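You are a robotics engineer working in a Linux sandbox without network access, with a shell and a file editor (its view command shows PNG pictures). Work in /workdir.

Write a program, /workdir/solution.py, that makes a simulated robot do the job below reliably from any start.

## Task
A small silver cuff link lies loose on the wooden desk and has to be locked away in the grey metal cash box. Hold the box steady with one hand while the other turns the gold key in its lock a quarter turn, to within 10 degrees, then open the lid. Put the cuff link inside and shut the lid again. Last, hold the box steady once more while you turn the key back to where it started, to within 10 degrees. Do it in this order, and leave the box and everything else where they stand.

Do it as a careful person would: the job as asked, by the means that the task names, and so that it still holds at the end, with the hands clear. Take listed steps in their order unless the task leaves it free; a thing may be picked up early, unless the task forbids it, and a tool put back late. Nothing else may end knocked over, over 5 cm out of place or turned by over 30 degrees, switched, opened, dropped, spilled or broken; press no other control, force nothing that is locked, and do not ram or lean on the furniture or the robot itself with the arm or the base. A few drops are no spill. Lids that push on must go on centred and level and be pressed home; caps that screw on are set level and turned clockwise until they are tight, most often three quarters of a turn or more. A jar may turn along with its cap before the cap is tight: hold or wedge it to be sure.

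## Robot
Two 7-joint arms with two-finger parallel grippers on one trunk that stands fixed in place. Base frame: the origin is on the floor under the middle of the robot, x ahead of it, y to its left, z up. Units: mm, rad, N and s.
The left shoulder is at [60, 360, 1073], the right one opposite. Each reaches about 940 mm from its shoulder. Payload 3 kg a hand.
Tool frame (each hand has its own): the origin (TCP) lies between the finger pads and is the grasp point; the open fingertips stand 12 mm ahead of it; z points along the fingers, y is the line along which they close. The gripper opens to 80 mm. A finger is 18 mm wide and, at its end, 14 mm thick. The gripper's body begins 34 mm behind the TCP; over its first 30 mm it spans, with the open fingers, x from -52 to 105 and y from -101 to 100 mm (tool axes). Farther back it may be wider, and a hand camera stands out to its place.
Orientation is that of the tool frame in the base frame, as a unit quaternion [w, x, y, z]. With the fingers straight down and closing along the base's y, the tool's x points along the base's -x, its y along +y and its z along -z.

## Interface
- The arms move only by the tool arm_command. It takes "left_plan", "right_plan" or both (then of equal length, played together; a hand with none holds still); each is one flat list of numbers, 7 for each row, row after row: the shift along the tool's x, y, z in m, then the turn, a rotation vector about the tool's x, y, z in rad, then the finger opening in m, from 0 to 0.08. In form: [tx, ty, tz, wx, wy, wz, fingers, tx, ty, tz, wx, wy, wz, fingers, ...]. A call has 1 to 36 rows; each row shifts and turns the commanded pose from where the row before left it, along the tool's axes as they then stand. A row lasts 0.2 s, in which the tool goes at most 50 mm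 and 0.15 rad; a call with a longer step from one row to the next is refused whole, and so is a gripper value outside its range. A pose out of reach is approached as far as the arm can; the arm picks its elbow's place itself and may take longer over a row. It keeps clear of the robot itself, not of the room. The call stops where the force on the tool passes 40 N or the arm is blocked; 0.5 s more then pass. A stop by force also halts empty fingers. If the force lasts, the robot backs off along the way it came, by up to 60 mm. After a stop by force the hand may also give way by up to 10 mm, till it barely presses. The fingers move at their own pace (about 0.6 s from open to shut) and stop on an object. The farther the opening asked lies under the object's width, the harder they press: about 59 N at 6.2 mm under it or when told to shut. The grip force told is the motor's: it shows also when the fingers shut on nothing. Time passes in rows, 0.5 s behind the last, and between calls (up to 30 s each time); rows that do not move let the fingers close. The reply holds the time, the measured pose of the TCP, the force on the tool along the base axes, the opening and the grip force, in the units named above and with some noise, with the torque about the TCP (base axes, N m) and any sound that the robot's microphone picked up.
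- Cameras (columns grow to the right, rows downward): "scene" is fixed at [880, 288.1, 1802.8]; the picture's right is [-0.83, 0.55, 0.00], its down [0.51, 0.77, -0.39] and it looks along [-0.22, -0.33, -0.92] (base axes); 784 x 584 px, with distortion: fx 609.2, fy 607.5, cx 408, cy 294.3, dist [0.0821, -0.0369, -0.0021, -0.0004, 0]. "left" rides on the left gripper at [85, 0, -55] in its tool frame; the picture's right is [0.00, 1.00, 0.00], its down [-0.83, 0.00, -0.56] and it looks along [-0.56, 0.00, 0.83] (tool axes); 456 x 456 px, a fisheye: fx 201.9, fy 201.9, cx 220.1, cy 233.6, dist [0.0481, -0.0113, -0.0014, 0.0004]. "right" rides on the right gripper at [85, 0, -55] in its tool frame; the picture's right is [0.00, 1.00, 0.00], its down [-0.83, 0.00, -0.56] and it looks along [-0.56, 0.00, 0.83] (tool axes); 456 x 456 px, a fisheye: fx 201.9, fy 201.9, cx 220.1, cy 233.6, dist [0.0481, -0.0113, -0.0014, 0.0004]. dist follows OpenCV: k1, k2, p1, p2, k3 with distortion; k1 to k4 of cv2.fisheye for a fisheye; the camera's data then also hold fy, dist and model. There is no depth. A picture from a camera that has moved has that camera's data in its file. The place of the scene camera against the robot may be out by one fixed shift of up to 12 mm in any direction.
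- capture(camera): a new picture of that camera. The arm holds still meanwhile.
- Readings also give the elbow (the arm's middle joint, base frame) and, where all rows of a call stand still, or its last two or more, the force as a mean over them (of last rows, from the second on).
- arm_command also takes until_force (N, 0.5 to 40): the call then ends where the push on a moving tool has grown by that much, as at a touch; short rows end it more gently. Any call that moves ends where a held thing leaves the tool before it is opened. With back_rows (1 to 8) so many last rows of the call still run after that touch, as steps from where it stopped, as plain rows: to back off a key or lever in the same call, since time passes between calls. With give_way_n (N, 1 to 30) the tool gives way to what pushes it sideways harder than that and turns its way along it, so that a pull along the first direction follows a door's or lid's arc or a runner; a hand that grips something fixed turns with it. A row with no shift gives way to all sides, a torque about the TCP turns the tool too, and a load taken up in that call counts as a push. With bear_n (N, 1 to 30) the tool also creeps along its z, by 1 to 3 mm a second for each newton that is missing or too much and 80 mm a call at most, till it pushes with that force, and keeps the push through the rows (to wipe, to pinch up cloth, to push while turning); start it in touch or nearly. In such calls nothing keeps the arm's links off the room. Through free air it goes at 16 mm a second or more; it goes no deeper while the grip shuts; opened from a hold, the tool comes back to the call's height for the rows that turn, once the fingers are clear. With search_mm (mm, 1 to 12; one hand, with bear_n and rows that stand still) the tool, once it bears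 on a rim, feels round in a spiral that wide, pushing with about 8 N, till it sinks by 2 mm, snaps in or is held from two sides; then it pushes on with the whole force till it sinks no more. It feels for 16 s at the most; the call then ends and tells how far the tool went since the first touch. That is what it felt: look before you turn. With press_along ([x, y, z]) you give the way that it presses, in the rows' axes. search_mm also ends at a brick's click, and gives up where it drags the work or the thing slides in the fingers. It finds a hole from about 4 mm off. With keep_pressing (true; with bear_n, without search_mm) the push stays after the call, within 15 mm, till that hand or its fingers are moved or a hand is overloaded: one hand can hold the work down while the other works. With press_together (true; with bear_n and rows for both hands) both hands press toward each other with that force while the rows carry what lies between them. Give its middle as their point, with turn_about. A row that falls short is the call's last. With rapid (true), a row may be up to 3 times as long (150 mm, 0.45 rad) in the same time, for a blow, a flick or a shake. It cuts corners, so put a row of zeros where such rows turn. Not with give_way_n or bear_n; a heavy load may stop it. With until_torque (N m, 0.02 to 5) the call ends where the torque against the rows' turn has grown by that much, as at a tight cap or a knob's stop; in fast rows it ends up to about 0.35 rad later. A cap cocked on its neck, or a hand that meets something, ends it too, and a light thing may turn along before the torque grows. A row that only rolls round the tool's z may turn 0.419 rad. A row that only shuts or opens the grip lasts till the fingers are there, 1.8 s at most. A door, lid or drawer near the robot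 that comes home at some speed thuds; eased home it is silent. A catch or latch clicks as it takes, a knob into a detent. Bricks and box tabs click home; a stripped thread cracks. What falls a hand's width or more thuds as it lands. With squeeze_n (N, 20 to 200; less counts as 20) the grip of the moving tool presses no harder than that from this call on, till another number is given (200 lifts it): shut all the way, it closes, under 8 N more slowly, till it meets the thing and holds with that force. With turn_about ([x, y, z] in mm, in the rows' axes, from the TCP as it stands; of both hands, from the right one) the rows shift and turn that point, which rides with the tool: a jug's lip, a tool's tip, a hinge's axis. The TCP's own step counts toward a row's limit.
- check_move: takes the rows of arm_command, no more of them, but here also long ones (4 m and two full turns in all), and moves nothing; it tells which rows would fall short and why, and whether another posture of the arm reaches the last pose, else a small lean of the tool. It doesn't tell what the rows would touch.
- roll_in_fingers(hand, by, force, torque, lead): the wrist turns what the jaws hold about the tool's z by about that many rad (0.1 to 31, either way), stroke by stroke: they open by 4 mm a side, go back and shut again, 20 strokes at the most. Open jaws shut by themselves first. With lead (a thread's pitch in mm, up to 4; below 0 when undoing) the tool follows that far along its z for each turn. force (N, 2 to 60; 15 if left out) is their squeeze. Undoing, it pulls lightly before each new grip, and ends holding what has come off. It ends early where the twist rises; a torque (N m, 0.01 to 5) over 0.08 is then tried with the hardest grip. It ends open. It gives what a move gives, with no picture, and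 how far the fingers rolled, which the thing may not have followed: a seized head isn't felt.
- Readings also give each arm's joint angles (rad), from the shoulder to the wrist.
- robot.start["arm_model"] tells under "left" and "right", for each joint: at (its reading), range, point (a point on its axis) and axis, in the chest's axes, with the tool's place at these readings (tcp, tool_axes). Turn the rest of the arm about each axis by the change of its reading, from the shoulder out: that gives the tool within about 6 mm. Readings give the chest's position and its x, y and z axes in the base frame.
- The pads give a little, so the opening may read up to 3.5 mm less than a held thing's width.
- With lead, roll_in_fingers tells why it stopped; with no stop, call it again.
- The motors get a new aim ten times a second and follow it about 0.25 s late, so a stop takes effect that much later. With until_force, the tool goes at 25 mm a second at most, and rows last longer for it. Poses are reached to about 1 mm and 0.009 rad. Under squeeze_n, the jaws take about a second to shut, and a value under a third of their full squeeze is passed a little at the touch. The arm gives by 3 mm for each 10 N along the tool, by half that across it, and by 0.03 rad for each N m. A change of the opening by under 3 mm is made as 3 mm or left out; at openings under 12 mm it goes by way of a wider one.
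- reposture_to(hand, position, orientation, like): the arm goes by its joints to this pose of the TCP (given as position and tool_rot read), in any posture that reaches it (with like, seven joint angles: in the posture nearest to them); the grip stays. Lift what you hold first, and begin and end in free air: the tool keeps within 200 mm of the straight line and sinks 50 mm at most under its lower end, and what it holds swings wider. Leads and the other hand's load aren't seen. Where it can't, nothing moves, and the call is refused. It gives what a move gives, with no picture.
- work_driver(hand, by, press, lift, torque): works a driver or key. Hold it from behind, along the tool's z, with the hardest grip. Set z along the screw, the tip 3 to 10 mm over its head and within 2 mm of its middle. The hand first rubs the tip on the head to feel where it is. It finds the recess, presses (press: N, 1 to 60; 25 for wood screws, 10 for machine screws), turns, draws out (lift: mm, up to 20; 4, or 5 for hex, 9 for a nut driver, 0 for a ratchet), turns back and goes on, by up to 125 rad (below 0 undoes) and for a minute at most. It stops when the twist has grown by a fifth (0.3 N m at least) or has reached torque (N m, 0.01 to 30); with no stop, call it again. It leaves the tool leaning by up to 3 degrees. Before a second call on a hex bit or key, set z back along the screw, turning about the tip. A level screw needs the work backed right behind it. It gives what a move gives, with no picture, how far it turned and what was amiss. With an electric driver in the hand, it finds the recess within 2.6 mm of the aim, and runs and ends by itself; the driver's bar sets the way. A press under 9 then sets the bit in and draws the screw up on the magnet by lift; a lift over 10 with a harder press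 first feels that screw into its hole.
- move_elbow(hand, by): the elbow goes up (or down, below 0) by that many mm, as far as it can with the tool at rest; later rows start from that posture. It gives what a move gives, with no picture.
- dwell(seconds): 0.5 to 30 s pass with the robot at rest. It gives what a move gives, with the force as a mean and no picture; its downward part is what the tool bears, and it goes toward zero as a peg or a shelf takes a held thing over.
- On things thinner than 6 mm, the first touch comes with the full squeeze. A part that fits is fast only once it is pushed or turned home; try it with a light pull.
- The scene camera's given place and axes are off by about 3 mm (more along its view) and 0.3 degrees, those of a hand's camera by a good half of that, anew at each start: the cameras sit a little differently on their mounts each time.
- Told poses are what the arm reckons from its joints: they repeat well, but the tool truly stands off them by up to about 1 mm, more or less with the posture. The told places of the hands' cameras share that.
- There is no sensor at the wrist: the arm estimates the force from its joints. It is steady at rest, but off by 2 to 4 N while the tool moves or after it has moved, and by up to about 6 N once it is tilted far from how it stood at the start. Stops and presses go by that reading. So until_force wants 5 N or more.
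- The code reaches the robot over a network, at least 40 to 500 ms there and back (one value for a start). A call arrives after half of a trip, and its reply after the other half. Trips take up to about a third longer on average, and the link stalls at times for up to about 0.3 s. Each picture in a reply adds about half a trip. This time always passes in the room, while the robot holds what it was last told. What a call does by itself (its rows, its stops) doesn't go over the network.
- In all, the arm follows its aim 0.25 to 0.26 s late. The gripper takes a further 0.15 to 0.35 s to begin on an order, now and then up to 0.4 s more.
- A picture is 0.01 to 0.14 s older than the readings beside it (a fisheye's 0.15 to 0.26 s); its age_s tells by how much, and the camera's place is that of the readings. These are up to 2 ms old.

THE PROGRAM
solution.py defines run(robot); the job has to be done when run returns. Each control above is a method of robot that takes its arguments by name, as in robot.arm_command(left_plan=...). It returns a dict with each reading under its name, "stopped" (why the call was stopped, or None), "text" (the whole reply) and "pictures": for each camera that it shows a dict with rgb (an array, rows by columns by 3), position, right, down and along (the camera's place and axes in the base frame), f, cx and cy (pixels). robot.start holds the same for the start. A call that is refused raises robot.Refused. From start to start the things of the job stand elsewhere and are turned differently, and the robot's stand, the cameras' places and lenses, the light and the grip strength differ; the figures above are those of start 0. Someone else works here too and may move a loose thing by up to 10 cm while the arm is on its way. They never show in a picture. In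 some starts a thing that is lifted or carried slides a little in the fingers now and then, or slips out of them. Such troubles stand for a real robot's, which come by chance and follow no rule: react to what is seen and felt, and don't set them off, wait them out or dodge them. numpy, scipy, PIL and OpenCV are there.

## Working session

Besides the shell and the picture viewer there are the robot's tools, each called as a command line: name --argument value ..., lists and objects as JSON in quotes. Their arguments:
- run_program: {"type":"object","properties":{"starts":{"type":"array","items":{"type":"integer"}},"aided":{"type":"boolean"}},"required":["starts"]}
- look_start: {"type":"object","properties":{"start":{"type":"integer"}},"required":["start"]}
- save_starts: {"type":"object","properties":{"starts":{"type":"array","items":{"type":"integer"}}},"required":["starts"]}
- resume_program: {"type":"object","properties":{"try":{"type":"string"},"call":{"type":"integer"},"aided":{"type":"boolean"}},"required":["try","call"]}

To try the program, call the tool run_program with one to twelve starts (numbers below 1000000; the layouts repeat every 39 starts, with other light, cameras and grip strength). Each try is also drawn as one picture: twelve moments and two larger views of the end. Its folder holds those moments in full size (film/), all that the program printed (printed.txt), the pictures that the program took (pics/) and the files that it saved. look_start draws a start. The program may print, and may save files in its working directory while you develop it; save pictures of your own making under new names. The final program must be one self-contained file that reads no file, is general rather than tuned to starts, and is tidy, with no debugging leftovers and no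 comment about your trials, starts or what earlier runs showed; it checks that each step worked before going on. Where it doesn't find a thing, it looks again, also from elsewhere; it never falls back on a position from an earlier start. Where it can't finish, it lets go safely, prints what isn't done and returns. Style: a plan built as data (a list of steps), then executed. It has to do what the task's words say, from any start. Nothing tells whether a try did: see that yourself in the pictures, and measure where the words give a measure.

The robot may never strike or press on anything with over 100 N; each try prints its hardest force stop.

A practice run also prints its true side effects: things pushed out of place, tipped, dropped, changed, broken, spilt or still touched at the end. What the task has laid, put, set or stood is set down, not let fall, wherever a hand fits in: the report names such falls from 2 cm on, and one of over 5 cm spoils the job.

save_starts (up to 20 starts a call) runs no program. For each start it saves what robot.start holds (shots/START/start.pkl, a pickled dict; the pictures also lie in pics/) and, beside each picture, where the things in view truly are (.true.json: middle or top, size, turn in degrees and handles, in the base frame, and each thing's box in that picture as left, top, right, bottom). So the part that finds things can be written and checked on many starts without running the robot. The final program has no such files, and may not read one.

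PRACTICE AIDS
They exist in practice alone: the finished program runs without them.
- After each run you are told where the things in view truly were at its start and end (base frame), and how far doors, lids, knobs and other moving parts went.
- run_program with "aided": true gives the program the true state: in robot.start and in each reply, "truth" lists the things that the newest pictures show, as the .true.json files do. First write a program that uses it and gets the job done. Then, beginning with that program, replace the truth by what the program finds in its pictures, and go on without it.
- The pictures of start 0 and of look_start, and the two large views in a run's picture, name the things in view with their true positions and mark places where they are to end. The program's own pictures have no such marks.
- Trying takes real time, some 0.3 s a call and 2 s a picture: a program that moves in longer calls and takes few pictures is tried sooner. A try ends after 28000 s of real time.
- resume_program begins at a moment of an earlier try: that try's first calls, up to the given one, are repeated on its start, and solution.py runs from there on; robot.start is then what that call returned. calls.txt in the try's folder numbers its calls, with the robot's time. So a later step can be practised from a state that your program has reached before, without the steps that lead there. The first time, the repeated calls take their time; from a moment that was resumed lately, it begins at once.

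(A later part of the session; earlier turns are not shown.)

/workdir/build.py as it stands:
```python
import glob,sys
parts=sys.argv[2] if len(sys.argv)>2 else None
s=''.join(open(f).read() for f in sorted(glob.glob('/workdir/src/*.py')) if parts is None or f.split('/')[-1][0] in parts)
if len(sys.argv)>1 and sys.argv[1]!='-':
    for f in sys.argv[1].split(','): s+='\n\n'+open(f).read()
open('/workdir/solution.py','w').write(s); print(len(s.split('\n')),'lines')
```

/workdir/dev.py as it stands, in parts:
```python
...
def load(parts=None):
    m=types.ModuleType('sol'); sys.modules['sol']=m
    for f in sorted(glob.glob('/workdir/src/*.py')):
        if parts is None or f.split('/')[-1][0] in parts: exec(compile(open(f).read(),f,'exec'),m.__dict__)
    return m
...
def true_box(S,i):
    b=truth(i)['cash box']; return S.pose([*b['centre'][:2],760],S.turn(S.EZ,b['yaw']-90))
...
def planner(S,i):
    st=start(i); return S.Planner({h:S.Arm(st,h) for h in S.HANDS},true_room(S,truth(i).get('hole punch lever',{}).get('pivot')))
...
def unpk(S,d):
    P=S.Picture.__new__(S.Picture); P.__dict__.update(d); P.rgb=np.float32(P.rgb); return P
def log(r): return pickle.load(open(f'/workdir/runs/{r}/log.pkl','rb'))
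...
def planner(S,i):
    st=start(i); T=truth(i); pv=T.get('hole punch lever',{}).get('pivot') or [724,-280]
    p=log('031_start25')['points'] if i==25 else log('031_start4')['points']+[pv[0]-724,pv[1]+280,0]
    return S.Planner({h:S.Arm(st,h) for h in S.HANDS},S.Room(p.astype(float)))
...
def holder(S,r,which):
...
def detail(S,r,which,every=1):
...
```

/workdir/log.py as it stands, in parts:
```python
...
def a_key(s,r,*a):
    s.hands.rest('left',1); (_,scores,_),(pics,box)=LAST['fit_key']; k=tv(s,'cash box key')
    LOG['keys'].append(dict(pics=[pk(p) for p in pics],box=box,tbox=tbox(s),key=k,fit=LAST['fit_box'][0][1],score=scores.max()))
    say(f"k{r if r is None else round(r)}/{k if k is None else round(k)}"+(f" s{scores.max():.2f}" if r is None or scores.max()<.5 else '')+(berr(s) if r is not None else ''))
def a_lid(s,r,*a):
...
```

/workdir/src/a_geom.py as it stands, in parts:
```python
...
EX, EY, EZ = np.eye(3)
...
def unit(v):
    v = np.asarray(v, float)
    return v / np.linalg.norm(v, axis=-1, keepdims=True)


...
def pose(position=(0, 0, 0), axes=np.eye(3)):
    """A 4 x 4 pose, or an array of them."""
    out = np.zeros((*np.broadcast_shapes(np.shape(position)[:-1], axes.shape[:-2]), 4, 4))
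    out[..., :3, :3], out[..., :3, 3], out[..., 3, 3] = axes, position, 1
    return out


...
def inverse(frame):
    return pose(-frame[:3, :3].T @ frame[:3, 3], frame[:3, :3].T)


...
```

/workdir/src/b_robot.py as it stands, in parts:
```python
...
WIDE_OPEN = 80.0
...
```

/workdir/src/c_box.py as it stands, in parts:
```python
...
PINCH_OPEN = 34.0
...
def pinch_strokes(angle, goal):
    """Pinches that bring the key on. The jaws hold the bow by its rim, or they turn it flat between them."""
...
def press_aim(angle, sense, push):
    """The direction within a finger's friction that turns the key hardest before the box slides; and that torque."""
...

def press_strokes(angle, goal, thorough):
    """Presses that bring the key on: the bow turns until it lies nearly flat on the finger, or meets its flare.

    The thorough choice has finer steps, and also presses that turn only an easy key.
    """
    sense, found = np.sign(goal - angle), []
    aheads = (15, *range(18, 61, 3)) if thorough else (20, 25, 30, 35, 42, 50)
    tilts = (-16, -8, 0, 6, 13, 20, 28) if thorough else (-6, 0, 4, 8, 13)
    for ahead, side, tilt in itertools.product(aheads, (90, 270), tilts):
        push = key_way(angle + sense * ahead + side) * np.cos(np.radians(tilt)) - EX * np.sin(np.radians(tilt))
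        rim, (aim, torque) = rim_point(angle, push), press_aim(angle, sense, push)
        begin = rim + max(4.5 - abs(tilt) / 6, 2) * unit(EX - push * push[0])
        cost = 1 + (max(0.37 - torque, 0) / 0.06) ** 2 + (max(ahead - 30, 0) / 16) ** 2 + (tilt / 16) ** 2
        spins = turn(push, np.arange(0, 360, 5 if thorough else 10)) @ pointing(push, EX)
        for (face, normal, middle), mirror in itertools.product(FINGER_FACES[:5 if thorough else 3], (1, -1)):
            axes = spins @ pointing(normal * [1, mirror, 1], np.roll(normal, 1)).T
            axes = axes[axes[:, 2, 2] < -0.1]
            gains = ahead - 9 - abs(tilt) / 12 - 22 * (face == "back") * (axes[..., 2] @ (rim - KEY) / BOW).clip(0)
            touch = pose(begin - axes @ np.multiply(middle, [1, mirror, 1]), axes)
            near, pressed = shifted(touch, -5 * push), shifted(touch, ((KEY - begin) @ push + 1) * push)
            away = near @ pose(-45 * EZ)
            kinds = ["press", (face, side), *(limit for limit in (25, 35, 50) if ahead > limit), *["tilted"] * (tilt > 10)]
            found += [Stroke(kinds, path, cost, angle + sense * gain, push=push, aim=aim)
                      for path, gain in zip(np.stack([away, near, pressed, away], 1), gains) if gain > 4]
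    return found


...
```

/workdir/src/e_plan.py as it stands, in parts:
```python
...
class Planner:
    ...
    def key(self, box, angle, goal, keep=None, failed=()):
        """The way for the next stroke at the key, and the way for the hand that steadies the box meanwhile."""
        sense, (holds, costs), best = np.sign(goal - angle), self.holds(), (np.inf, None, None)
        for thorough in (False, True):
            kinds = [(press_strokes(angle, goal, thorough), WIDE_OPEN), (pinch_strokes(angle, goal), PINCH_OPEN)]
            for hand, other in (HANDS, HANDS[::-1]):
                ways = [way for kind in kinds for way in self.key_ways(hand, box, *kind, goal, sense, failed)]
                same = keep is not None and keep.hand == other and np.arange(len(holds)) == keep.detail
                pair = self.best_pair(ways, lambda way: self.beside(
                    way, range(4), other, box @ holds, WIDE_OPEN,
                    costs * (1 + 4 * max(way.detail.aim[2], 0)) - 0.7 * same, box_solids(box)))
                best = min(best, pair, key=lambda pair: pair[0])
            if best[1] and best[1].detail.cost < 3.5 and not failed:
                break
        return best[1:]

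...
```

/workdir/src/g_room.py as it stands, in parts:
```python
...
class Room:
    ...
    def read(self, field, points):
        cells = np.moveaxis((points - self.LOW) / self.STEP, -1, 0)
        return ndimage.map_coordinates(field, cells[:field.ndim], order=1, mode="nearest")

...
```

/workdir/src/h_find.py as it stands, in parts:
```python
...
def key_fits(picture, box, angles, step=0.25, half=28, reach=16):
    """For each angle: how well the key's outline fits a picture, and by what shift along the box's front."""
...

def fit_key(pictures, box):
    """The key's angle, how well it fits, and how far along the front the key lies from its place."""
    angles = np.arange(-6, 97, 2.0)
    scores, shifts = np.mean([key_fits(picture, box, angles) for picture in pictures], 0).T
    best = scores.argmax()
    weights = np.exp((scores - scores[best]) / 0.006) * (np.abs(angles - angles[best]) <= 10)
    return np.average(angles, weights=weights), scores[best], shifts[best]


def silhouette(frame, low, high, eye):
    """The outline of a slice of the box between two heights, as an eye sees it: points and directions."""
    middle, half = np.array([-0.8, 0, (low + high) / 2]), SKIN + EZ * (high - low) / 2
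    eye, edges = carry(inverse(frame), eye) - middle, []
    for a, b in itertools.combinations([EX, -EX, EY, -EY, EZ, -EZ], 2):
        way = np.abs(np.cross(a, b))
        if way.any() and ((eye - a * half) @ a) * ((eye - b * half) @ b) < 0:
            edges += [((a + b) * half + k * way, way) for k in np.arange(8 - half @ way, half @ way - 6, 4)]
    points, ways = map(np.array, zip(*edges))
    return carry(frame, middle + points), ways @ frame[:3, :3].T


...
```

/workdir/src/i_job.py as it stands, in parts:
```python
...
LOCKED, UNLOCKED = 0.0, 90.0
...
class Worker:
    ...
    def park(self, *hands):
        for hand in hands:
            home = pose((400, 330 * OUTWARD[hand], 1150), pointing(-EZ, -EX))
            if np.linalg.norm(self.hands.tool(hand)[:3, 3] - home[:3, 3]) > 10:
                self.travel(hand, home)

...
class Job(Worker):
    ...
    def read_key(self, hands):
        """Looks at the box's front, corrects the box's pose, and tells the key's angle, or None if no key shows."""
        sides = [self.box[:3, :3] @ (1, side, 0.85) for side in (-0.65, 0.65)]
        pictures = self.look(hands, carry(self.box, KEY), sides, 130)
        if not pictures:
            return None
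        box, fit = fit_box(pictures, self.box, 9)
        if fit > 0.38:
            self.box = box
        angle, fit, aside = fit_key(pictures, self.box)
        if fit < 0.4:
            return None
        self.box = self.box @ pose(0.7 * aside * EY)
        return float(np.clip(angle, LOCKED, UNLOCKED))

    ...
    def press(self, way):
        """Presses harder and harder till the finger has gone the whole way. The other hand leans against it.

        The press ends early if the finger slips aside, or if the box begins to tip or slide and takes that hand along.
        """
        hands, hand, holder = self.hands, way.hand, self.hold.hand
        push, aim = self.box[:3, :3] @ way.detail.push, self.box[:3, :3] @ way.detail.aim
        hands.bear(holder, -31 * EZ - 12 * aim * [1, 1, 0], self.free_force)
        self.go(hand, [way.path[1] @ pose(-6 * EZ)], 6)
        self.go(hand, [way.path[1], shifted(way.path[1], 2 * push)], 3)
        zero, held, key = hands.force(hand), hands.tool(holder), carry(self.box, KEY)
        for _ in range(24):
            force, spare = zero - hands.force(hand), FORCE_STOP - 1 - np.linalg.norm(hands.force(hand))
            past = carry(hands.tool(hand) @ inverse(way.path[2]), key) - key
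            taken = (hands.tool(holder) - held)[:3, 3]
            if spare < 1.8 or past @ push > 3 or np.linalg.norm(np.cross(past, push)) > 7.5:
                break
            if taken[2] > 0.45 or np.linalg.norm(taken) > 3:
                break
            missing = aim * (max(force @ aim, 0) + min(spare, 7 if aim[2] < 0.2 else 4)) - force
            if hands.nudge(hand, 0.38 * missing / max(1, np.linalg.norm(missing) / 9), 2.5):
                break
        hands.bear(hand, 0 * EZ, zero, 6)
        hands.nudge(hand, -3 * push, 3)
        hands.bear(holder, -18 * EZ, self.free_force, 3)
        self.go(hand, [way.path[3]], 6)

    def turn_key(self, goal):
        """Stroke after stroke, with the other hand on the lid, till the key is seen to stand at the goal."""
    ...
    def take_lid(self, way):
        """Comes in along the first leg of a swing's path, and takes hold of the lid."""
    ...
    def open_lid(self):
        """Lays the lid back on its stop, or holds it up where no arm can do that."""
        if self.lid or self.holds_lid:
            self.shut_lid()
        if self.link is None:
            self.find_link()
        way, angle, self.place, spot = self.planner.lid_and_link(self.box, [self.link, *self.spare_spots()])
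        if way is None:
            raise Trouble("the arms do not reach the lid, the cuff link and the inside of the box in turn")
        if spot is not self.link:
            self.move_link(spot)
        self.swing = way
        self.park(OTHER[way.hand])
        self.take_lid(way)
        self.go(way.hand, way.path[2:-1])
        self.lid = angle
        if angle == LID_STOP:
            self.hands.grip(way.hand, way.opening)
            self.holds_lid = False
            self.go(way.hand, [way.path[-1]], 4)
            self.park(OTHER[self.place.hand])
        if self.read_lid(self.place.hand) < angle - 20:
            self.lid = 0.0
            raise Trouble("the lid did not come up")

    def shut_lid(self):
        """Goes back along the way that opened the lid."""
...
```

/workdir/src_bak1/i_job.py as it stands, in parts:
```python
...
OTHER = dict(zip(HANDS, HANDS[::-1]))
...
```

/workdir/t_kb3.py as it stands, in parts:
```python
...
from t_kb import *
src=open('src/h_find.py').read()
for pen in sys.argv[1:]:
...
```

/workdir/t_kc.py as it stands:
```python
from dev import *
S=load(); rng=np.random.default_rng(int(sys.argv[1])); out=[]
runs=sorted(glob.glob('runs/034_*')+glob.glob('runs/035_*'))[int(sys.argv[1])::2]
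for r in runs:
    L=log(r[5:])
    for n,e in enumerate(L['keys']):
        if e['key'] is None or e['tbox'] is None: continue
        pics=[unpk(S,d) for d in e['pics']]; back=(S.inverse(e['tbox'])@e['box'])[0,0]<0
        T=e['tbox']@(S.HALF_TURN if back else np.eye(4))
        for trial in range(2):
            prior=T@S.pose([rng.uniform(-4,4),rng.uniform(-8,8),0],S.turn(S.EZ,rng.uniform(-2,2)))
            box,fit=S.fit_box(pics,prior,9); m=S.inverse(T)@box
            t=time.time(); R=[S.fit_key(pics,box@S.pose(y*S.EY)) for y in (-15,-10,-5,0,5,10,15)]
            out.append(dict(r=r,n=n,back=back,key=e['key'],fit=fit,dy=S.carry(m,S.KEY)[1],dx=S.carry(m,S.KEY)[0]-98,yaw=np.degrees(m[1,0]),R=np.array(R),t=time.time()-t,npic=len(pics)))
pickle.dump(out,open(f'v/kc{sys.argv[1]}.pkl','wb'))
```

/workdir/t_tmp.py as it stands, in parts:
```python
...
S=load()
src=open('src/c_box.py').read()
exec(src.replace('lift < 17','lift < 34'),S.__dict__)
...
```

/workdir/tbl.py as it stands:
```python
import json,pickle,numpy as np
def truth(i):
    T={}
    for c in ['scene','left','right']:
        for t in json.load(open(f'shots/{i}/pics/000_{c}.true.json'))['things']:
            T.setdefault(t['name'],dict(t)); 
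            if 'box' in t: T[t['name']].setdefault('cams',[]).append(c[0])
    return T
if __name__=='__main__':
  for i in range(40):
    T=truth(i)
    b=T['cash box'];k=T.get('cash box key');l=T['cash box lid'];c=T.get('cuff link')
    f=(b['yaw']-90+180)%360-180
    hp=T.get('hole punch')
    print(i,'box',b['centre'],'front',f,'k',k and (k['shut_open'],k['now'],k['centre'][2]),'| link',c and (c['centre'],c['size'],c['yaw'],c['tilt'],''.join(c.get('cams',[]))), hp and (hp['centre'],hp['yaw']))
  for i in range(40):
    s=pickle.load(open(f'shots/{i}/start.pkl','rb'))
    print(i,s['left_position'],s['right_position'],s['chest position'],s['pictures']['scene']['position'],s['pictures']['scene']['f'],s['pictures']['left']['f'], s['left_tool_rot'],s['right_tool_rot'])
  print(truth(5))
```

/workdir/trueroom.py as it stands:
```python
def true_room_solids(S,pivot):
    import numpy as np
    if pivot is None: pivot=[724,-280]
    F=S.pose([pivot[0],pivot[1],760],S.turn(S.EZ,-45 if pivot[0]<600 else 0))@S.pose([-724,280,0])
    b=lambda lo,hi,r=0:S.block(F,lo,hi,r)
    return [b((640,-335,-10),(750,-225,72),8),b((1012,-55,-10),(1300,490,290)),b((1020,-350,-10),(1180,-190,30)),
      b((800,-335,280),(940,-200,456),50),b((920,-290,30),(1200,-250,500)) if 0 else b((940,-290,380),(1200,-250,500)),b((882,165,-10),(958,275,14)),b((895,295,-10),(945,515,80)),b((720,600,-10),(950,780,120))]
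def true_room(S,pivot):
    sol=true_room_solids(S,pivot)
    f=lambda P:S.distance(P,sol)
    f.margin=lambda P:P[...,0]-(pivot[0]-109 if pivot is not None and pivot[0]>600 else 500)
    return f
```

```bash
cd /workdir; python3 - <<'E'
p='src/h_find.py'; s=open(p).read()
old=s[s.index("def fit_key(pictures, box):"):s.index("def silhouette(")]
new='''def fit_key(pictures, box):
    """The key's angle, how well it fits, and how far along the front the key lies from its place."""
    angles, asides = np.arange(-6, 97, 2.0), np.arange(-10, 11, 5)
    fits = np.mean([[key_fits(picture, box @ pose(aside * EY), angles) for aside in asides] for picture in pictures], 0)
    nearest = fits[..., 0].max(1).argmax()
    scores, shifts = fits[nearest].T
    best = scores.argmax()
    weights = np.exp((scores - scores[best]) / 0.006) * (np.abs(angles - angles[best]) <= 10)
    return np.average(angles, weights=weights), scores[best], asides[nearest] + 0.7 * shifts[best]


'''
s=s.replace(old,new); open(p,'w').write(s)
p='src/i_job.py'; s=open(p).read()
s=s.replace("if fit < 0.4:\n            return None\n        self.box = self.box @ pose(0.7 * aside * EY)","if fit < 0.43:\n            return None\n        self.box = self.box @ pose(aside * EY)")
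s=s.replace('''        """Lays the lid back on its stop, or holds it up where no arm can do that."""
        if self.lid or self.holds_lid:
            self.shut_lid()
''','''        """Lays the lid back on its stop, or holds it up where no arm can do that. A new try begins at the key."""
        if self.lid or self.holds_lid:
            self.shut_lid()
        if self.key is None:
            self.turn_key(UNLOCKED)
''')
s=s.replace('''        self.swing = way
        self.park(OTHER[way.hand])
        self.take_lid(way)
''','''        self.swing, self.key = way, None
        self.park(OTHER[way.hand])
        self.take_lid(way)
''')
open(p,'w').write(s)
E
python3 -c "
from dev import *
S=load()
detail(S,'035_start69',[1,2])
T=[e for e in log('035_start69')['trace'] if 'left_position' in e]
for e in T:
  if e.get('stopped'): print(e['t'],e['stopped'])
"
```

```text
035_start69 1 axes [[0.93, -0.23, -0.29], [0.14, -0.5, 0.86], [-0.34, -0.84, -0.43]]
  F [0, 0, 0] Ft [0, 0, 0] Mt [0, 0, 0] ends [[-5, -58, 7], [3, -70, 24]] desk 21 box 5 24.3
  F [0, 3, -2] Ft [0, -3, -1] Mt [0, 0, -1] ends [[-4, -56, 7], [3, -68, 23]] desk 19 box 4 24.3
  F [-3, 5, -6] Ft [-2, -8, -1] Mt [0, 1, -1] ends [[-5, -55, 7], [3, -68, 23]] desk 18 box 5 24.3
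  F [-1, 6, -8] Ft [0, -11, -1] Mt [1, 0, 2] ends [[-5, -54, 7], [3, -67, 23]] desk 18 box 5 24.4
  F [-3, 10, -13] Ft [-1, -16, -2] Mt [1, -1, 1] ends [[-4, -54, 7], [3, -66, 23]] desk 17 box 5 24.4
  F [-6, 13, -15] Ft [-4, -20, -2] Mt [2, 1, -1] ends [[-5, -53, 7], [3, -66, 23]] desk 16 box 5 24.4
  F [-4, 16, -16] Ft [-3, -22, -5] Mt [4, -1, -1] ends [[-5, -52, 8], [3, -65, 24]] desk 15 box 5 24.5
  F [-4, 17, -17] Ft [-3, -24, -6] Mt [5, 1, -1] ends [[-5, -52, 7], [3, -63, 25]] desk 14 box 6 30.9
  F [-5, 18, -18] Ft [-3, -25, -6] Mt [4, 3, -2] ends [[-5, -52, 7], [3, -58, 27]] desk 12 box 7 44.7
  F [-3, 22, -24] Ft [-1, -31, -8] Mt [4, 3, -1] ends [[-5, -52, 7], [3, -57, 27]] desk 11 box 7 45.7
  F [-5, 24, -24] Ft [-4, -32, -9] Mt [6, 2, -3] ends [[-5, -51, 7], [3, -55, 28]] desk 10 box 7 52.6
  F [-5, 25, -25] Ft [-3, -34, -10] Mt [6, 0, -3] ends [[-5, -51, 7], [3, -54, 28]] desk 10 box 7 52.8
035_start69 2 axes [[0.99, -0.0, -0.14], [-0.01, -1.0, -0.01], [-0.14, 0.01, -0.99]]
  F [0, 0, 0] Ft [0, 0, 0] Mt [0, 0, 0] ends [[-3, -50, 15], [-2, -32, 28]] desk 41 box 5 53.0
  F [-2, 1, -2] Ft [-2, -1, 2] Mt [-1, 1, 0] ends [[-4, -49, 14], [-2, -31, 27]] desk 39 box 5 53.0
  F [-2, 2, -5] Ft [-1, -2, 5] Mt [-2, 1, 1] ends [[-4, -49, 13], [-2, -31, 26]] desk 38 box 5 53.0
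  F [-4, 4, -9] Ft [-2, -4, 9] Mt [-4, 2, 0] ends [[-4, -49, 13], [-2, -31, 26]] desk 37 box 5 53.1
  F [-3, 3, -15] Ft [-1, -3, 15] Mt [-7, 1, 0] ends [[-4, -49, 12], [-2, -31, 25]] desk 36 box 5 53.1
  F [-4, 5, -17] Ft [-2, -4, 18] Mt [-9, 1, 0] ends [[-4, -49, 12], [-2, -31, 25]] desk 35 box 5 53.2
  F [-7, 6, -23] Ft [-3, -5, 24] Mt [-12, 1, 0] ends [[-4, -49, 12], [-2, -31, 25]] desk 35 box 5 53.2
  F [-4, 8, -26] Ft [0, -7, 26] Mt [-12, 1, 0] ends [[-4, -48, 12], [-2, -30, 24]] desk 34 box 5 53.6
  F [-6, 8, -30] Ft [-1, -7, 30] Mt [-13, 1, 0] ends [[-4, -49, 12], [-2, -30, 24]] desk 34 box 5 55.5
129.5 stopped in row 6 (left hand): the force on the tool changed by as much as was asked; the commanded pose now lies on the row's line, as far along as the tool got
212.4 stopped in row 7 (right hand): the force on the tool changed by as much as was asked; the commanded pose now lies on the row's line, as far along as the tool got
245.2 stopped in row 1 (left hand): the force on the tool passed its limit at 40 N (the readings are from after the stop); the commanded pose is now the measured one
306.1 stopped in row 8 (right hand): the force on the tool changed by as much as was asked; the commanded pose now lies on the row's line, as far along as the tool got
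335.2 stopped in row 2 (left hand): the force on the tool passed its limit at 40 N (the readings are from after the stop); the commanded pose is now the measured one
```

```bash
cd /workdir; python3 - <<'E'
p='src/i_job.py'; s=open(p).read()
s=s.replace("if spare < 1.8 or past @ push > 3","if spare < 2 or past @ push > 3")
s=s.replace("min(spare, 7 if aim[2] < 0.2 else 4))","min(0.65 * spare, 7 if aim[2] < 0.2 else 4))")
open(p,'w').write(s)
p='log.py'; s=open(p).read()
s=s.replace('f" s{scores.max():.2f}"','f" s{scores.max():.2f}"')
open(p,'w').write(s)
E
python3 build.py log.py; python3 -c "import ast;ast.parse(open('solution.py').read())"; python3 -c "
from dev import *
S=load(); e=log('035_start69')['keys'][3]; t=time.time(); print(S.fit_key([unpk(S,d) for d in e['pics']],e['box']),time.time()-t)"
```

```text
1808 lines
(np.float64(57.117926807274166), np.float64(0.6634717743935834), np.float64(9.125)) 2.106966257095337
```

run_program --starts '[69,53,75,77,60,62]' --aided true

```text
start 69: the program ran to its end; ended at 842 s after 446 calls; force stops 0; side effects: none; picture: runs/036_start69/film.png
truly, at the start (base frame, mm): cash box middle [678.0, 68.0, 787.0], turned -119.0 degrees; cash box key middle [592.0, 115.0, 793.0], turned to 0.0 degrees (shut 0.0, open 90.0); cash box lid middle [676.0, 69.0, 837.0], turned to -0.0 degrees (shut 0.0, open 105.0); cuff link middle [587.0, 400.0, 768.0], turned 176.0 degrees; hole punch lever middle [635.0, -230.0, 818.0], turned to -0.0 degrees (shut 0.0, open 16.0); hole punch middle [645.0, -230.0, 779.0], turned -90.0 degrees; invoice card middle [710.0, 395.0, 760.0], turned -86.0 degrees; gift receipt card middle [710.0, 250.0, 760.0], turned -93.0 degrees
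truly, at the end (base frame, mm): cash box middle [682.0, 65.0, 787.0], turned -121.0 degrees; cash box key middle [598.0, 114.0, 794.0], turned to 0.0 degrees (shut 0.0, open 90.0); cash box lid middle [680.0, 66.0, 837.0], turned to -0.0 degrees (shut 0.0, open 105.0); hole punch lever middle [635.0, -230.0, 818.0], turned to -0.0 degrees (shut 0.0, open 16.0)
truly, parts that move: cash box key turns from 0 (shut) to 90 (open) degrees: 0 at the start, 0 to 90 on the way, 0 at the end; cash box lid turns from 0 (shut) to 105 (open) degrees: -0 at the start, -0 to 82.9 on the way, -0 at the end; hole punch lever turns from 0 (shut) to 16 (open) degrees: -0 at the start, -0 to -0 on the way, -0 at the end; buttons drawer slides from 0 (shut) to 150 (open) mm: 0 at the start, 0 to 0 on the way, 0 at the end; coins drawer slides from 0 (shut) to 150 (open) mm: 0 at the start, 0 to 0 on the way, 0 at the end; thread drawer slides from 0 (shut) to 150 (open) mm: 0 at the start, 0 to 0 on the way, 0 at the end; pins drawer slides from 0 (shut) to 150 (open) mm: 0 at the start, 0 to 0 on the way, 0 at the end; batteries drawer slides from 0 (shut) to 150 (open) mm: 0 at the start, 0 to 0 on the way, 0 at the end
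L5 58@-1,-3 53|L5 27@451,-670 14|L3 37@-1,1|k1/0|h|rP10>25=25|w2|k25/24|h|lB150=50|k54/54|h|lE179=79|k79/78|h|rP-30>-10=99|w21|k90/90(-3,1,-1)|[514s]|rT82 l|w70|lid81/82.8(3,-1,0)|top94|L1 67@4,1|w17|lid0/-0.0|[662s]|k90/90|h|lP30>-30=30|w19|k29/28|lP20>-5=-5|w2|k1/0|[842s]|The cuff link is locked away.

start 53: the program ran to its end; ended at 780 s after 486 calls; force stops 0; side effects: none; picture: runs/036_start53/film.png
truly, at the start (base frame, mm): cash box middle [866.0, -5.0, 786.0], turned 158.0 degrees; cash box key middle [903.0, 85.0, 793.0], turned to 0.0 degrees (shut 0.0, open 90.0); cash box lid middle [867.0, -3.0, 836.0], turned to -0.0 degrees (shut 0.0, open 105.0); cuff link middle [684.0, 196.0, 768.0], turned -38.0 degrees; hole punch lever middle [685.0, -280.0, 818.0], turned to -0.0 degrees (shut 0.0, open 16.0); hole punch middle [695.0, -280.0, 779.0], turned -90.0 degrees
truly, at the end (base frame, mm): cash box middle [866.0, -12.0, 787.0], turned 154.0 degrees; cash box key middle [908.0, 76.0, 793.0], turned to 61.2 degrees (shut 0.0, open 90.0); cash box lid middle [867.0, -10.0, 836.0], turned to -0.0 degrees (shut 0.0, open 105.0); hole punch lever middle [685.0, -280.0, 818.0], turned to -0.0 degrees (shut 0.0, open 16.0)
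truly, parts that move: cash box key turns from 0 (shut) to 90 (open) degrees: 0 at the start, 0 to 88.1 on the way, 61.2 at the end; cash box lid turns from 0 (shut) to 105 (open) degrees: -0 at the start, -0 to 55.9 on the way, -0 at the end; hole punch lever turns from 0 (shut) to 16 (open) degrees: -0 at the start, -0 to -0 on the way, -0 at the end; old cards drawer slides from 0 (shut) to 150 (open) mm: 0 at the start, 0 to 0 on the way, 0 at the end; spare drawer slides from 0 (shut) to 150 (open) mm: 0 at the start, 0 to 0 on the way, 0 at the end; pins drawer slides from 0 (shut) to 150 (open) mm: 0 at the start, 0 to 0 on the way, 0 at the end; adding machine plus key slides from 0 (shut) to 4 (open) mm: -0 at the start, -0 to -0 on the way, -0 at the end; desk lamp switch slides from 0 (shut) to 2 (open) mm: -0 at the start, -0 to -0 on the way, -0 at the end
L5 55@-9,-1 14|L5 24@-6,-10 15|L3 39@-0,-2 6|kNone/0 s0.27|k0/0|h|lF138=38|k11/9(-1,-3,1)|lB149=50|k54/56(-1,-3,1)|lB159=60|k77/78|h|lE192=92|k88/88|[470s]|rH57 l|w8|lid57/55.5|top94|L1 43@2,5|w17|lid0/-0.0|[582s]|k88/88|h|lP322=61|k75/76|lP324=63|k58/61|Trying to turn the key back: no arm reaches the key
Trying to turn the key back: no arm reaches the key
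Trying to turn the key back: no arm reaches the key
Trying to turn the key back: no arm reaches the key
[780s]|Not done: turn the key back; clear the hands

start 75: the program ran to its end; ended at 576 s after 325 calls; force stops 0; side effects: none; picture: runs/036_start75/film.png
truly, at the start (base frame, mm): cash box middle [704.0, -29.0, 786.0], turned -22.0 degrees; cash box key middle [667.0, -119.0, 793.0], turned to 0.0 degrees (shut 0.0, open 90.0); cash box lid middle [703.0, -31.0, 836.0], turned to -0.0 degrees (shut 0.0, open 105.0); cuff link middle [649.0, 153.0, 768.0], turned 105.0 degrees; hole punch lever middle [635.0, -280.0, 818.0], turned to -0.0 degrees (shut 0.0, open 16.0); hole punch middle [645.0, -280.0, 779.0], turned -90.0 degrees; gift receipt card middle [710.0, 200.0, 760.0], turned -93.0 degrees; invoice card middle [710.0, 345.0, 760.0], turned -86.0 degrees
truly, at the end (base frame, mm): cash box middle [702.0, -30.0, 787.0], turned -23.0 degrees; cash box key middle [664.0, -120.0, 793.0], turned to 0.0 degrees (shut 0.0, open 90.0); cash box lid middle [702.0, -32.0, 836.0], turned to -0.0 degrees (shut 0.0, open 105.0); hole punch lever middle [635.0, -280.0, 818.0], turned to -0.0 degrees (shut 0.0, open 16.0)
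truly, parts that move: cash box key turns from 0 (shut) to 90 (open) degrees: 0 at the start, 0 to 88.2 on the way, 0 at the end; cash box lid turns from 0 (shut) to 105 (open) degrees: -0 at the start, -0 to 105 on the way, -0 at the end; hole punch lever turns from 0 (shut) to 16 (open) degrees: -0 at the start, -0 to -0 on the way, -0 at the end; old cards drawer slides from 0 (shut) to 150 (open) mm: 0 at the start, 0 to 0 on the way, 0 at the end; spare drawer slides from 0 (shut) to 150 (open) mm: 0 at the start, 0 to 0 on the way, 0 at the end; thread drawer slides from 0 (shut) to 150 (open) mm: 0 at the start, 0 to 0 on the way, 0 at the end; blocks drawer slides from 0 (shut) to 150 (open) mm: -0 at the start, -0 to -0 on the way, -0 at the end; top drawer slides from 0 (shut) to 315 (open) mm: 0 at the start, 0 to 0 on the way, 0 at the end
L5 55@-2,-1 43|L5 46@379,-475 39|L3 52@1,-1|k0/0|h|rP10>30=30|w2|k31/30(-2,3,-1)|rE156=56|k88/88|[245s]|lH105 l|top75|L1 10@49,-96|w0|Trying to open the lid: the fingers missed the cuff link
L3 5@53,12 4|L3 56@0,-1 6|L3 58@-1,0 3|lH105 l|w8|lid105/105.0(3,2,0)|top264|L1 45@-0,-4|w18|w8|lid0/-0.0|[462s]|k88/88|h|rP30>-25=33|w2|k1/0|[576s]|The cuff link is locked away.

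start 77: the program ran to its end; ended at 711 s after 413 calls; force stops 1, the hardest at 40 N; side effects: none; picture: runs/036_start77/film.png
truly, at the start (base frame, mm): cash box middle [796.0, 59.0, 786.0], turned -4.0 degrees; cash box key middle [789.0, -38.0, 793.0], turned to 0.0 degrees (shut 0.0, open 90.0); cash box lid middle [796.0, 57.0, 836.0], turned to -0.0 degrees (shut 0.0, open 105.0); cuff link middle [648.0, 479.0, 768.0], turned -121.0 degrees; hole punch lever middle [685.0, -230.0, 818.0], turned to -0.0 degrees (shut 0.0, open 16.0); hole punch middle [695.0, -230.0, 779.0], turned -90.0 degrees
truly, at the end (base frame, mm): cash box middle [797.0, 60.0, 787.0], turned -4.0 degrees; cash box key middle [790.0, -38.0, 793.0], turned to 0.0 degrees (shut 0.0, open 90.0); cash box lid middle [797.0, 57.0, 836.0], turned to -0.0 degrees (shut 0.0, open 105.0); hole punch lever middle [685.0, -230.0, 818.0], turned to -0.0 degrees (shut 0.0, open 16.0)
truly, parts that move: cash box key turns from 0 (shut) to 90 (open) degrees: 0 at the start, 0 to 90 on the way, 0 at the end; cash box lid turns from 0 (shut) to 105 (open) degrees: -0 at the start, -0 to 105 on the way, -0 at the end; hole punch lever turns from 0 (shut) to 16 (open) degrees: -0 at the start, -0 to -0 on the way, -0 at the end; adding machine plus key slides from 0 (shut) to 4 (open) mm: -0 at the start, -0 to -0 on the way, -0 at the end; adding machine minus key slides from 0 (shut) to 4 (open) mm: -0 at the start, -0 to -0 on the way, -0 at the end; adding machine times key slides from 0 (shut) to 4 (open) mm: -0 at the start, -0 to -0 on the way, -0 at the end; adding machine clear key slides from 0 (shut) to 4 (open) mm: -0 at the start, -0 to -0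 on the way, -0 at the end; adding machine three key slides from 0 (shut) to 4 (open) mm: -0 at the start, -0 to -0 on the way, -0 at the end
L5 49@-8,-3 12|L5 12@327,-53 12|L3 39@-5,2|k0/0(-3,1,-1)|h|rP20>20=20|w2|k20/20(-3,1,-1)|rB135=36|k52/52(-3,1,-1)|h|rE184=84|k90/90(-3,0,-1)|[366s]|lH105 l|w8|lid105/105.0(3,1,0)|top264|L1 26@-2,-1|w18|w8|lid0/-0.0|[497s]|k90/90|h|rP15>-10=65|w21|k65/65|h|rP20>-5=-5|w2|k0/0(-3,-0,-0)|[711s]|The cuff link is locked away.

start 60: the program ran to its end; ended at 665 s after 340 calls; force stops 0; side effects: none; picture: runs/036_start60/film.png
truly, at the start (base frame, mm): cash box middle [755.0, -41.0, 786.0], turned -16.0 degrees; cash box key middle [727.0, -134.0, 793.0], turned to 0.0 degrees (shut 0.0, open 90.0); cash box lid middle [754.0, -43.0, 836.0], turned to -0.0 degrees (shut 0.0, open 105.0); cuff link middle [672.0, 435.0, 768.0], turned 147.0 degrees; hole punch lever middle [685.0, -280.0, 818.0], turned to -0.0 degrees (shut 0.0, open 16.0); hole punch middle [695.0, -280.0, 779.0], turned -90.0 degrees
truly, at the end (base frame, mm): cash box middle [757.0, -42.0, 787.0], turned -17.0 degrees; cash box key middle [728.0, -136.0, 793.0], turned to 0.0 degrees (shut 0.0, open 90.0); cash box lid middle [756.0, -44.0, 836.0], turned to -0.0 degrees (shut 0.0, open 105.0); hole punch lever middle [685.0, -280.0, 818.0], turned to -0.0 degrees (shut 0.0, open 16.0)
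truly, parts that move: cash box key turns from 0 (shut) to 90 (open) degrees: 0 at the start, 0 to 90 on the way, 0 at the end; cash box lid turns from 0 (shut) to 105 (open) degrees: -0 at the start, -0 to 105 on the way, -0 at the end; hole punch lever turns from 0 (shut) to 16 (open) degrees: -0 at the start, -0 to -0 on the way, -0 at the end; adding machine plus key slides from 0 (shut) to 4 (open) mm: -0 at the start, -0 to -0 on the way, -0 at the end; adding machine minus key slides from 0 (shut) to 4 (open) mm: -0 at the start, -0 to -0 on the way, -0 at the end; adding machine times key slides from 0 (shut) to 4 (open) mm: -0 at the start, -0 to -0 on the way, -0 at the end; adding machine clear key slides from 0 (shut) to 4 (open) mm: -0 at the start, -0 to -0 on the way, -0 at the end; adding machine three key slides from 0 (shut) to 4 (open) mm: -0 at the start, -0 to -0 on the way, -0 at the end
L5 48@-6,-0 11|L5 16@296,-68 16|L3 57@-2,1 3|k0/0(-3,0,-1)|h|rP5>30=30|w2|k30/30|rE155=56|k76/73(-3,-1,-1)|h|rE196=96|k90/90|[378s]|lH105 l|w8|lid105/105.0(5,1,1)|top264|L1 50@-2,-2|w18|w8|lid0/-0.0(-1,-3,-0)|[527s]|k90/90|h|rP30>-15=45|w2|k0/0|[664s]|The cuff link is locked away.

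start 62: the program ran to its end; ended at 702 s after 460 calls; force stops 0; side effects: none; picture: runs/036_start62/film.png
truly, at the start (base frame, mm): cash box middle [792.0, -48.0, 786.0], turned -8.0 degrees; cash box key middle [778.0, -144.0, 793.0], turned to 0.0 degrees (shut 0.0, open 90.0); cash box lid middle [792.0, -50.0, 836.0], turned to -0.0 degrees (shut 0.0, open 105.0); cuff link middle [742.0, 360.0, 768.0], turned 143.0 degrees; hole punch lever middle [735.0, -280.0, 818.0], turned to -0.0 degrees (shut 0.0, open 16.0); hole punch middle [745.0, -280.0, 779.0], turned -90.0 degrees
truly, at the end (base frame, mm): cash box middle [794.0, -46.0, 787.0], turned -8.0 degrees; cash box key middle [779.0, -142.0, 793.0], turned to 0.0 degrees (shut 0.0, open 90.0); cash box lid middle [793.0, -48.0, 836.0], turned to -0.0 degrees (shut 0.0, open 105.0)
truly, parts that move: cash box key turns from 0 (shut) to 90 (open) degrees: 0 at the start, 0 to 90 on the way, 0 at the end; cash box lid turns from 0 (shut) to 105 (open) degrees: -0 at the start, -0 to 105 on the way, -0 at the end; hole punch lever turns from 0 (shut) to 16 (open) degrees: -0 at the start, -0 to -0 on the way, -0 at the end; adding machine plus key slides from 0 (shut) to 4 (open) mm: -0 at the start, -0 to -0 on the way, -0 at the end; adding machine minus key slides from 0 (shut) to 4 (open) mm: -0 at the start, -0 to -0 on the way, -0 at the end; adding machine times key slides from 0 (shut) to 4 (open) mm: -0 at the start, -0 to -0 on the way, -0 at the end; adding machine clear key slides from 0 (shut) to 4 (open) mm: -0 at the start, -0 to -0 on the way, -0 at the end; adding machine three key slides from 0 (shut) to 4 (open) mm: -0 at the start, -0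 to -0 on the way, -0 at the end
L5 36@-4,-2 13|L5 15@-9,-10 11|L3 34@-0,0 2|k0/0(-3,0,-1)|h|rB110=11|k21/20|rE161=61|k68/66|h|rE193=94|k90/90|[320s]|lH105 l|w8|lid97/105.0(4,-0,0)|top264|L1 36@-3,-3|w17|w8|lid0/-0.0|[448s]|k90/90|h|rE160=80|k80/75|h|rE135=55|k53/52|h|rP10>-5=-5|w2|k1/0|[702s]|The cuff link is locked away.
```

```bash
cd /workdir; cp -r src src_bak5; python3 - <<'E'
p='src/c_box.py'; s=open(p).read()
s=s.replace('''def press_strokes(angle, goal, thorough):''','''def press_strokes(angle, goal, thorough, aside):''')
s=s.replace('''    The thorough choice has finer steps, and also presses that turn only an easy key.
''','''    The thorough choice has finer steps, and also presses that turn only an easy key. The finger is set aside a little.
''')
s=s.replace('''        begin = rim + max(4.5 - abs(tilt) / 6, 2) * unit(EX - push * push[0])
        cost = 1 + (''','''        begin = rim + max(4.5 - abs(tilt) / 6, 2) * unit(EX - push * push[0]) + aside - push * (aside @ push)
        cost = 1 + aside @ aside / 8 + (''')
open(p,'w').write(s)
p='src/e_plan.py'; s=open(p).read()
s=s.replace('''        for thorough in (False, True):
            kinds = [(press_strokes(angle, goal, thorough), WIDE_OPEN), (pinch_strokes(angle, goal), PINCH_OPEN)]
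''','''        for thorough, nearer in ((False, 0), (True, 0), (True, 4)):
            presses = press_strokes(angle, goal, thorough, -nearer * box[0, :3])
            kinds = [(presses, WIDE_OPEN), (pinch_strokes(angle, goal), PINCH_OPEN)]
''')
open(p,'w').write(s)
E
cat > t_key2.py <<'E'
from dev import *
S=load()
def chain(P,B,a,g):
    s=np.sign(g-a); h=None; out=''
    for n in range(9):
        k,h=P.key(B,a,g,h)
        if k is None: return out+' NONE'
        d=k.detail; H=S.inverse(B)@h.path[-1]
        if d.push is None: out+=f' {k.hand[0]}P{d.rolls[0]}>{d.rolls[1]}'
        else: out+=f' {k.hand[0]}{d.kinds[1][0][0].upper()}{np.degrees(np.arctan2(d.push[1],d.push[2]))%360:.0f}t{-np.degrees(np.arcsin(d.push[0])):.0f}T{100*S.press_aim(a,s,d.push)[1]:.0f}'
        out+=f'={d.end:.0f}@{H[0,3]:.0f}'; a=d.end
        if s*(a-g)>=-3: break
    return out
for arg in sys.argv[1:]:
    i,dy=map(int,(arg+':0').split(':')[:2]); P=planner(S,i); B=true_box(S,i)@S.pose([0,dy,0]); t=time.time()
    print(arg,chain(P,B,0,90),'||',chain(P,B,89,0),f'{time.time()-t:.0f}s',flush=True)
E
(python3 t_key2.py 14 14:-4 14:-8 & python3 t_key2.py 5 10 16; wait)
```

```text
14  lF138t13T26=38@25 lB153t8T36=53@25 lB158t6T36=59@25 lE191t8T32=91@-25 ||  lP323t-0T17=62@25 lP317t-0T18=56@-0 lB284t-0T14=23@-25 lE251t8T18=-9@-25 41s
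5  rE129t6T28=30@0 rE144t4T38=45@0 NONE ||  rE146t6T35=66@0 rE126t8T35=45@0 rE120t13T29=40@0 NONE 54s
14:-4  lF138t13T26=38@25 lB153t8T36=53@25 lB163t-0T39=64@-25 lE193t13T31=93@-25 ||  lP323t-0T17=62@25 lP317t-0T18=56@-0 lB284t-0T14=23@-25 lE251t13T17=-9@-25 32s
10  rE123t6T28=24@0 NONE ||  NONE 34s
14:-8  lF141t13T26=41@-25 lB151t4T38=52@-25 lB162t-0T39=63@-0 lE195t13T30=94@-25 ||  lP323t-0T17=62@-25 NONE 18s
16  lB141t-0T29=42@0 lB162t-0T37=63@0 lE183t4T37=84@0 lE216t6T32=116@0 ||  lP323t-0T17=62@0 lP314t-0T17=53@25 lB275t-0T13=14@0 lE249t8T21=-11@0 47s
```

```bash
cd /workdir; cat t_torque.py; python3 t_torque.py 033 034 035 036 | cut -c1-200
```

```text
from dev import *
S=load()
for r in sorted(sum((glob.glob(f'runs/{a}_*') for a in sys.argv[1:]),[])):
    r=r[5:]; T=[e for e in log(r)['trace'] if 'left_position' in e]; groups=[]; box=None; key=None; out=[]
    for n,e in enumerate(T):
        tt={t['name']:t for t in e.get('truth',[])}
        if 'cash box' in tt: b=tt['cash box']; box=S.pose([*b['centre'][:2],760],S.turn(S.EZ,b['yaw']-90))
        key=tt.get('cash box key',{}).get('now',key); e['B']=box; e['key']=key
        if 'press' in e['who']:
            if not groups or groups[-1][-1]!=n-1: groups.append([])
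            groups[-1].append(n)
    for g in groups:
        E=[T[n] for n in g]; kh=E[-1]['hand']; R=E[0]['B'][:3,:3]
        E=E[[e['hand'] for e in E].index(kh)+1:]; z=np.array(E[0][kh+'_contact_force'])
        tq=[abs(np.cross((z-e[kh+'_contact_force'])@R,11*S.key_way(a['key']))[0]) for a,e in zip(E,E[1:]) if abs(e['key']-a['key'])>2]
        if tq: out.append(round(tq[0]))
    print(r,out)
033_start12 [225, 366, 332, 298, 346]
033_start18 [121, 153]
033_start3 [299, 269, 366]
033_start31 [212, 254, 296]
033_start6 [217, 228]
033_start9 [358, 309, 309, 315]
034_start12 [269, 352, 379, 352]
034_start14 [298, 284, 246, 334]
034_start22 [158, 178]
034_start27 []
034_start34 [185, 182, 174, 184]
034_start9 [363, 308]
035_start55 [115, 131, 132, 126]
035_start59 [318, 404, 300]
035_start63 [305, 362]
035_start65 [264, 307]
035_start69 [246, 68]
035_start74 [143, 144]
036_start53 [302, 284, 349, 254, 241]
036_start60 [165, 171]
036_start62 [222, 224, 269, 283, 341]
036_start69 [276, 306]
036_start75 [137]
036_start77 [138, 185]
```

```bash
cd /workdir; python3 -c "
from dev import *
S=load()
presses(S,'036_start53'); holder(S,'036_start53',[4,5]); presses(S,'035_start55')
"
```

```text
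0 p [-8, 30, -18] hold [2, -12, -30] at [24. 38.] slip 0,0,0.0 key 0>9
1 p [-3, 27, -27] hold [-1, -8, -30] at [24. 38.] slip -0,1,0.0 key 9>56
2 p [0, 24, -25] hold [-2, -8, -30] at [24. 37.] slip 0,0,0.0 key 56>78
3 p [-8, -1, -39] hold [0, -1, -29] at [-28.  38.] slip 0,0,0.0 key 78>88
4 p [3, -9, 23] hold [-1, 4, -32] at [23. 36.] slip -3,-2,-2.0 key 88>76
5 p [1, -8, 24] hold [-1, 4, -30] at [24. 35.] slip -2,-2,-2.0 key 76>61
036_start53 4
   [0, 0, 0] [0.0, 0.0, 0.0] [0.0, 0.0, 0.0] 0,0,0.0 88.1
   [-1, 0, -1] [0.0, 0.0, 0.0] [0.0, 0.0, 0.0] 0,0,0.0 88.1
   [-1, -1, 2] [0.0, 0.0, 0.0] [0.0, 0.0, 0.0] 0,0,0.0 88.1
   [0, -2, 6] [0.0, 0.0, 0.0] [0.0, 0.0, 0.0] 0,0,0.0 88.1
   [0, -6, 7] [0.0, 0.0, 0.0] [0.0, 0.0, 0.0] 0,0,0.0 88.1
   [-1, -5, 10] [0.0, 0.0, 0.0] [0.0, 0.0, 0.0] 0,0,0.0 88.1
   [1, -5, 12] [0.0, 0.0, 0.0] [0.0, 0.0, 0.0] 0,0,0.0 88.0
   [0, -6, 14] [0.0, 0.0, 0.0] [0.0, 0.0, 0.0] 0,0,0.0 88.0
   [-1, -6, 15] [0.0, 0.0, 0.0] [0.0, 0.0, 0.0] 0,0,0.0 88.0
   [0, -8, 16] [-0.1, -0.4, 0.0] [-0.1, -0.1, -0.0] 0,0,0.0 87.9
   [0, -7, 19] [-0.1, -0.4, 0.0] [-0.1, -0.1, -0.0] 0,0,0.0 87.9
   [-1, -7, 20] [-0.6, -1.0, -0.1] [-0.1, -0.0, -0.3] -1,-1,-1.0 87.8
   [1, -7, 22] [-0.8, -1.6, -0.1] [0.0, -0.0, -0.4] -1,-2,-1.0 87.4
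   [2, -8, 23] [-1.0, -2.5, -0.2] [0.0, -0.0, -0.4] -2,-2,-2.0 83.1
   [1, -9, 22] [-1.3, -3.0, -0.2] [0.0, -0.0, -0.4] -3,-2,-2.0 77.0
   [1, -7, 16] [-1.1, -3.0, -0.2] [0.0, -0.0, -0.4] -3,-2,-2.0 75.6
   [1, -5, 10] [-1.1, -3.0, -0.2] [0.0, -0.0, -0.4] -3,-2,-2.0 75.6
   [-1, -5, 3] [-1.1, -3.0, -0.2] [0.0, -0.0, -0.4] -3,-2,-2.0 75.6
   [0, 1, -1] [-1.1, -3.0, -0.2] [0.0, -0.0, -0.4] -3,-2,-2.0 75.6
   [0, 1, 0] [-1.2, -3.0, -0.2] [0.0, -0.0, -0.4] -3,-2,-2.0 75.6
   [0, 1, 0] [-0.7, -3.0, 0.0] [-0.1, 0.2, -0.2] -3,-2,-2.0 75.6
036_start53 5
   [0, 0, 0] [0.0, 0.0, 0.0] [0.0, 0.0, 0.0] 0,0,-0.0 75.6
   [-1, 1, 0] [0.0, 0.0, 0.0] [0.0, 0.0, 0.0] 0,0,-0.0 75.6
   [0, 0, -1] [0.0, 0.0, 0.0] [0.0, 0.0, 0.0] 0,0,-0.0 75.6
   [0, -1, 2] [0.0, 0.0, 0.0] [0.0, 0.0, 0.0] 0,0,-0.0 75.6
   [0, -2, 4] [0.0, 0.0, 0.0] [0.0, 0.0, 0.0] 0,0,-0.0 75.6
   [0, -4, 6] [0.0, 0.0, 0.0] [0.1, -0.1, 0.0] 0,0,-0.0 75.6
   [0, -3, 7] [0.0, 0.0, 0.0] [0.1, -0.1, 0.0] 0,0,-0.0 75.6
   [-1, -2, 11] [0.0, 0.0, 0.0] [0.1, -0.1, 0.0] 0,0,-0.0 75.6
   [0, -7, 11] [0.0, 0.0, 0.0] [0.1, -0.1, 0.0] 0,0,-0.0 75.5
   [0, -5, 14] [0.0, 0.0, 0.0] [0.1, -0.1, 0.0] 0,0,-0.0 75.5
   [-1, -5, 16] [0.0, 0.0, 0.0] [0.1, -0.1, 0.0] 0,0,-0.0 75.5
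   [0, -7, 18] [-0.0, -0.2, 0.0] [-0.1, -0.1, -0.0] 0,0,-0.0 75.4
   [0, -7, 19] [-0.1, -0.5, 0.0] [0.0, -0.1, -0.2] 0,0,-0.0 75.3
   [-1, -6, 20] [-0.3, -0.7, 0.0] [-0.1, -0.0, -0.3] 0,-1,-0.0 74.8
   [1, -6, 21] [-0.6, -1.7, 0.0] [-0.0, -0.0, -0.4] -1,-1,-1.0 68.0
   [0, -6, 22] [-0.6, -2.0, 0.0] [0.0, -0.0, -0.4] -1,-2,-1.0 65.2
   [2, -8, 21] [-0.9, -2.8, -0.1] [0.0, -0.0, -0.4] -2,-2,-1.0 63.9
   [2, -7, 23] [-1.1, -3.1, 0.1] [0.0, -0.0, -0.4] -2,-2,-2.0 61.6
   [0, -5, 18] [-1.0, -3.2, -0.1] [-0.0, -0.0, -0.4] -2,-2,-2.0 61.3
   [2, -7, 11] [-1.0, -3.2, -0.1] [-0.0, -0.0, -0.4] -2,-2,-2.0 61.3
   [0, -2, 6] [-1.0, -3.2, -0.1] [-0.0, -0.0, -0.4] -2,-2,-2.0 61.2
   [0, -1, 3] [-1.0, -3.2, -0.1] [-0.0, -0.0, -0.4] -2,-2,-2.0 61.2
   [1, 0, 2] [-1.0, -3.2, -0.1] [-0.0, -0.0, -0.4] -2,-2,-2.0 61.2
   [1, 0, -1] [-1.0, -3.2, -0.1] [-0.0, -0.0, -0.4] -2,-2,-2.0 61.2
   [0, 0, -1] [-0.7, -3.3, -0.1] [-0.1, 0.2, -0.2] -2,-2,-2.0 61.2
0 p [-2, 19, -12] hold [1, -11, -30] at [  1. -60.] slip 0,0,-0.0 key 0>69
1 p [-6, 7, -38] hold [1, -3, -28] at [  0. -60.] slip -1,0,-0.0 key 69>90
2 p [2, -8, 15] hold [2, 3, -33] at [  1. -21.] slip 1,-0,-0.0 key 90>45
3 p [0, -12, 10] hold [1, 11, -30] at [  2. -60.] slip 1,-0,-1.0 key 45>2
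```

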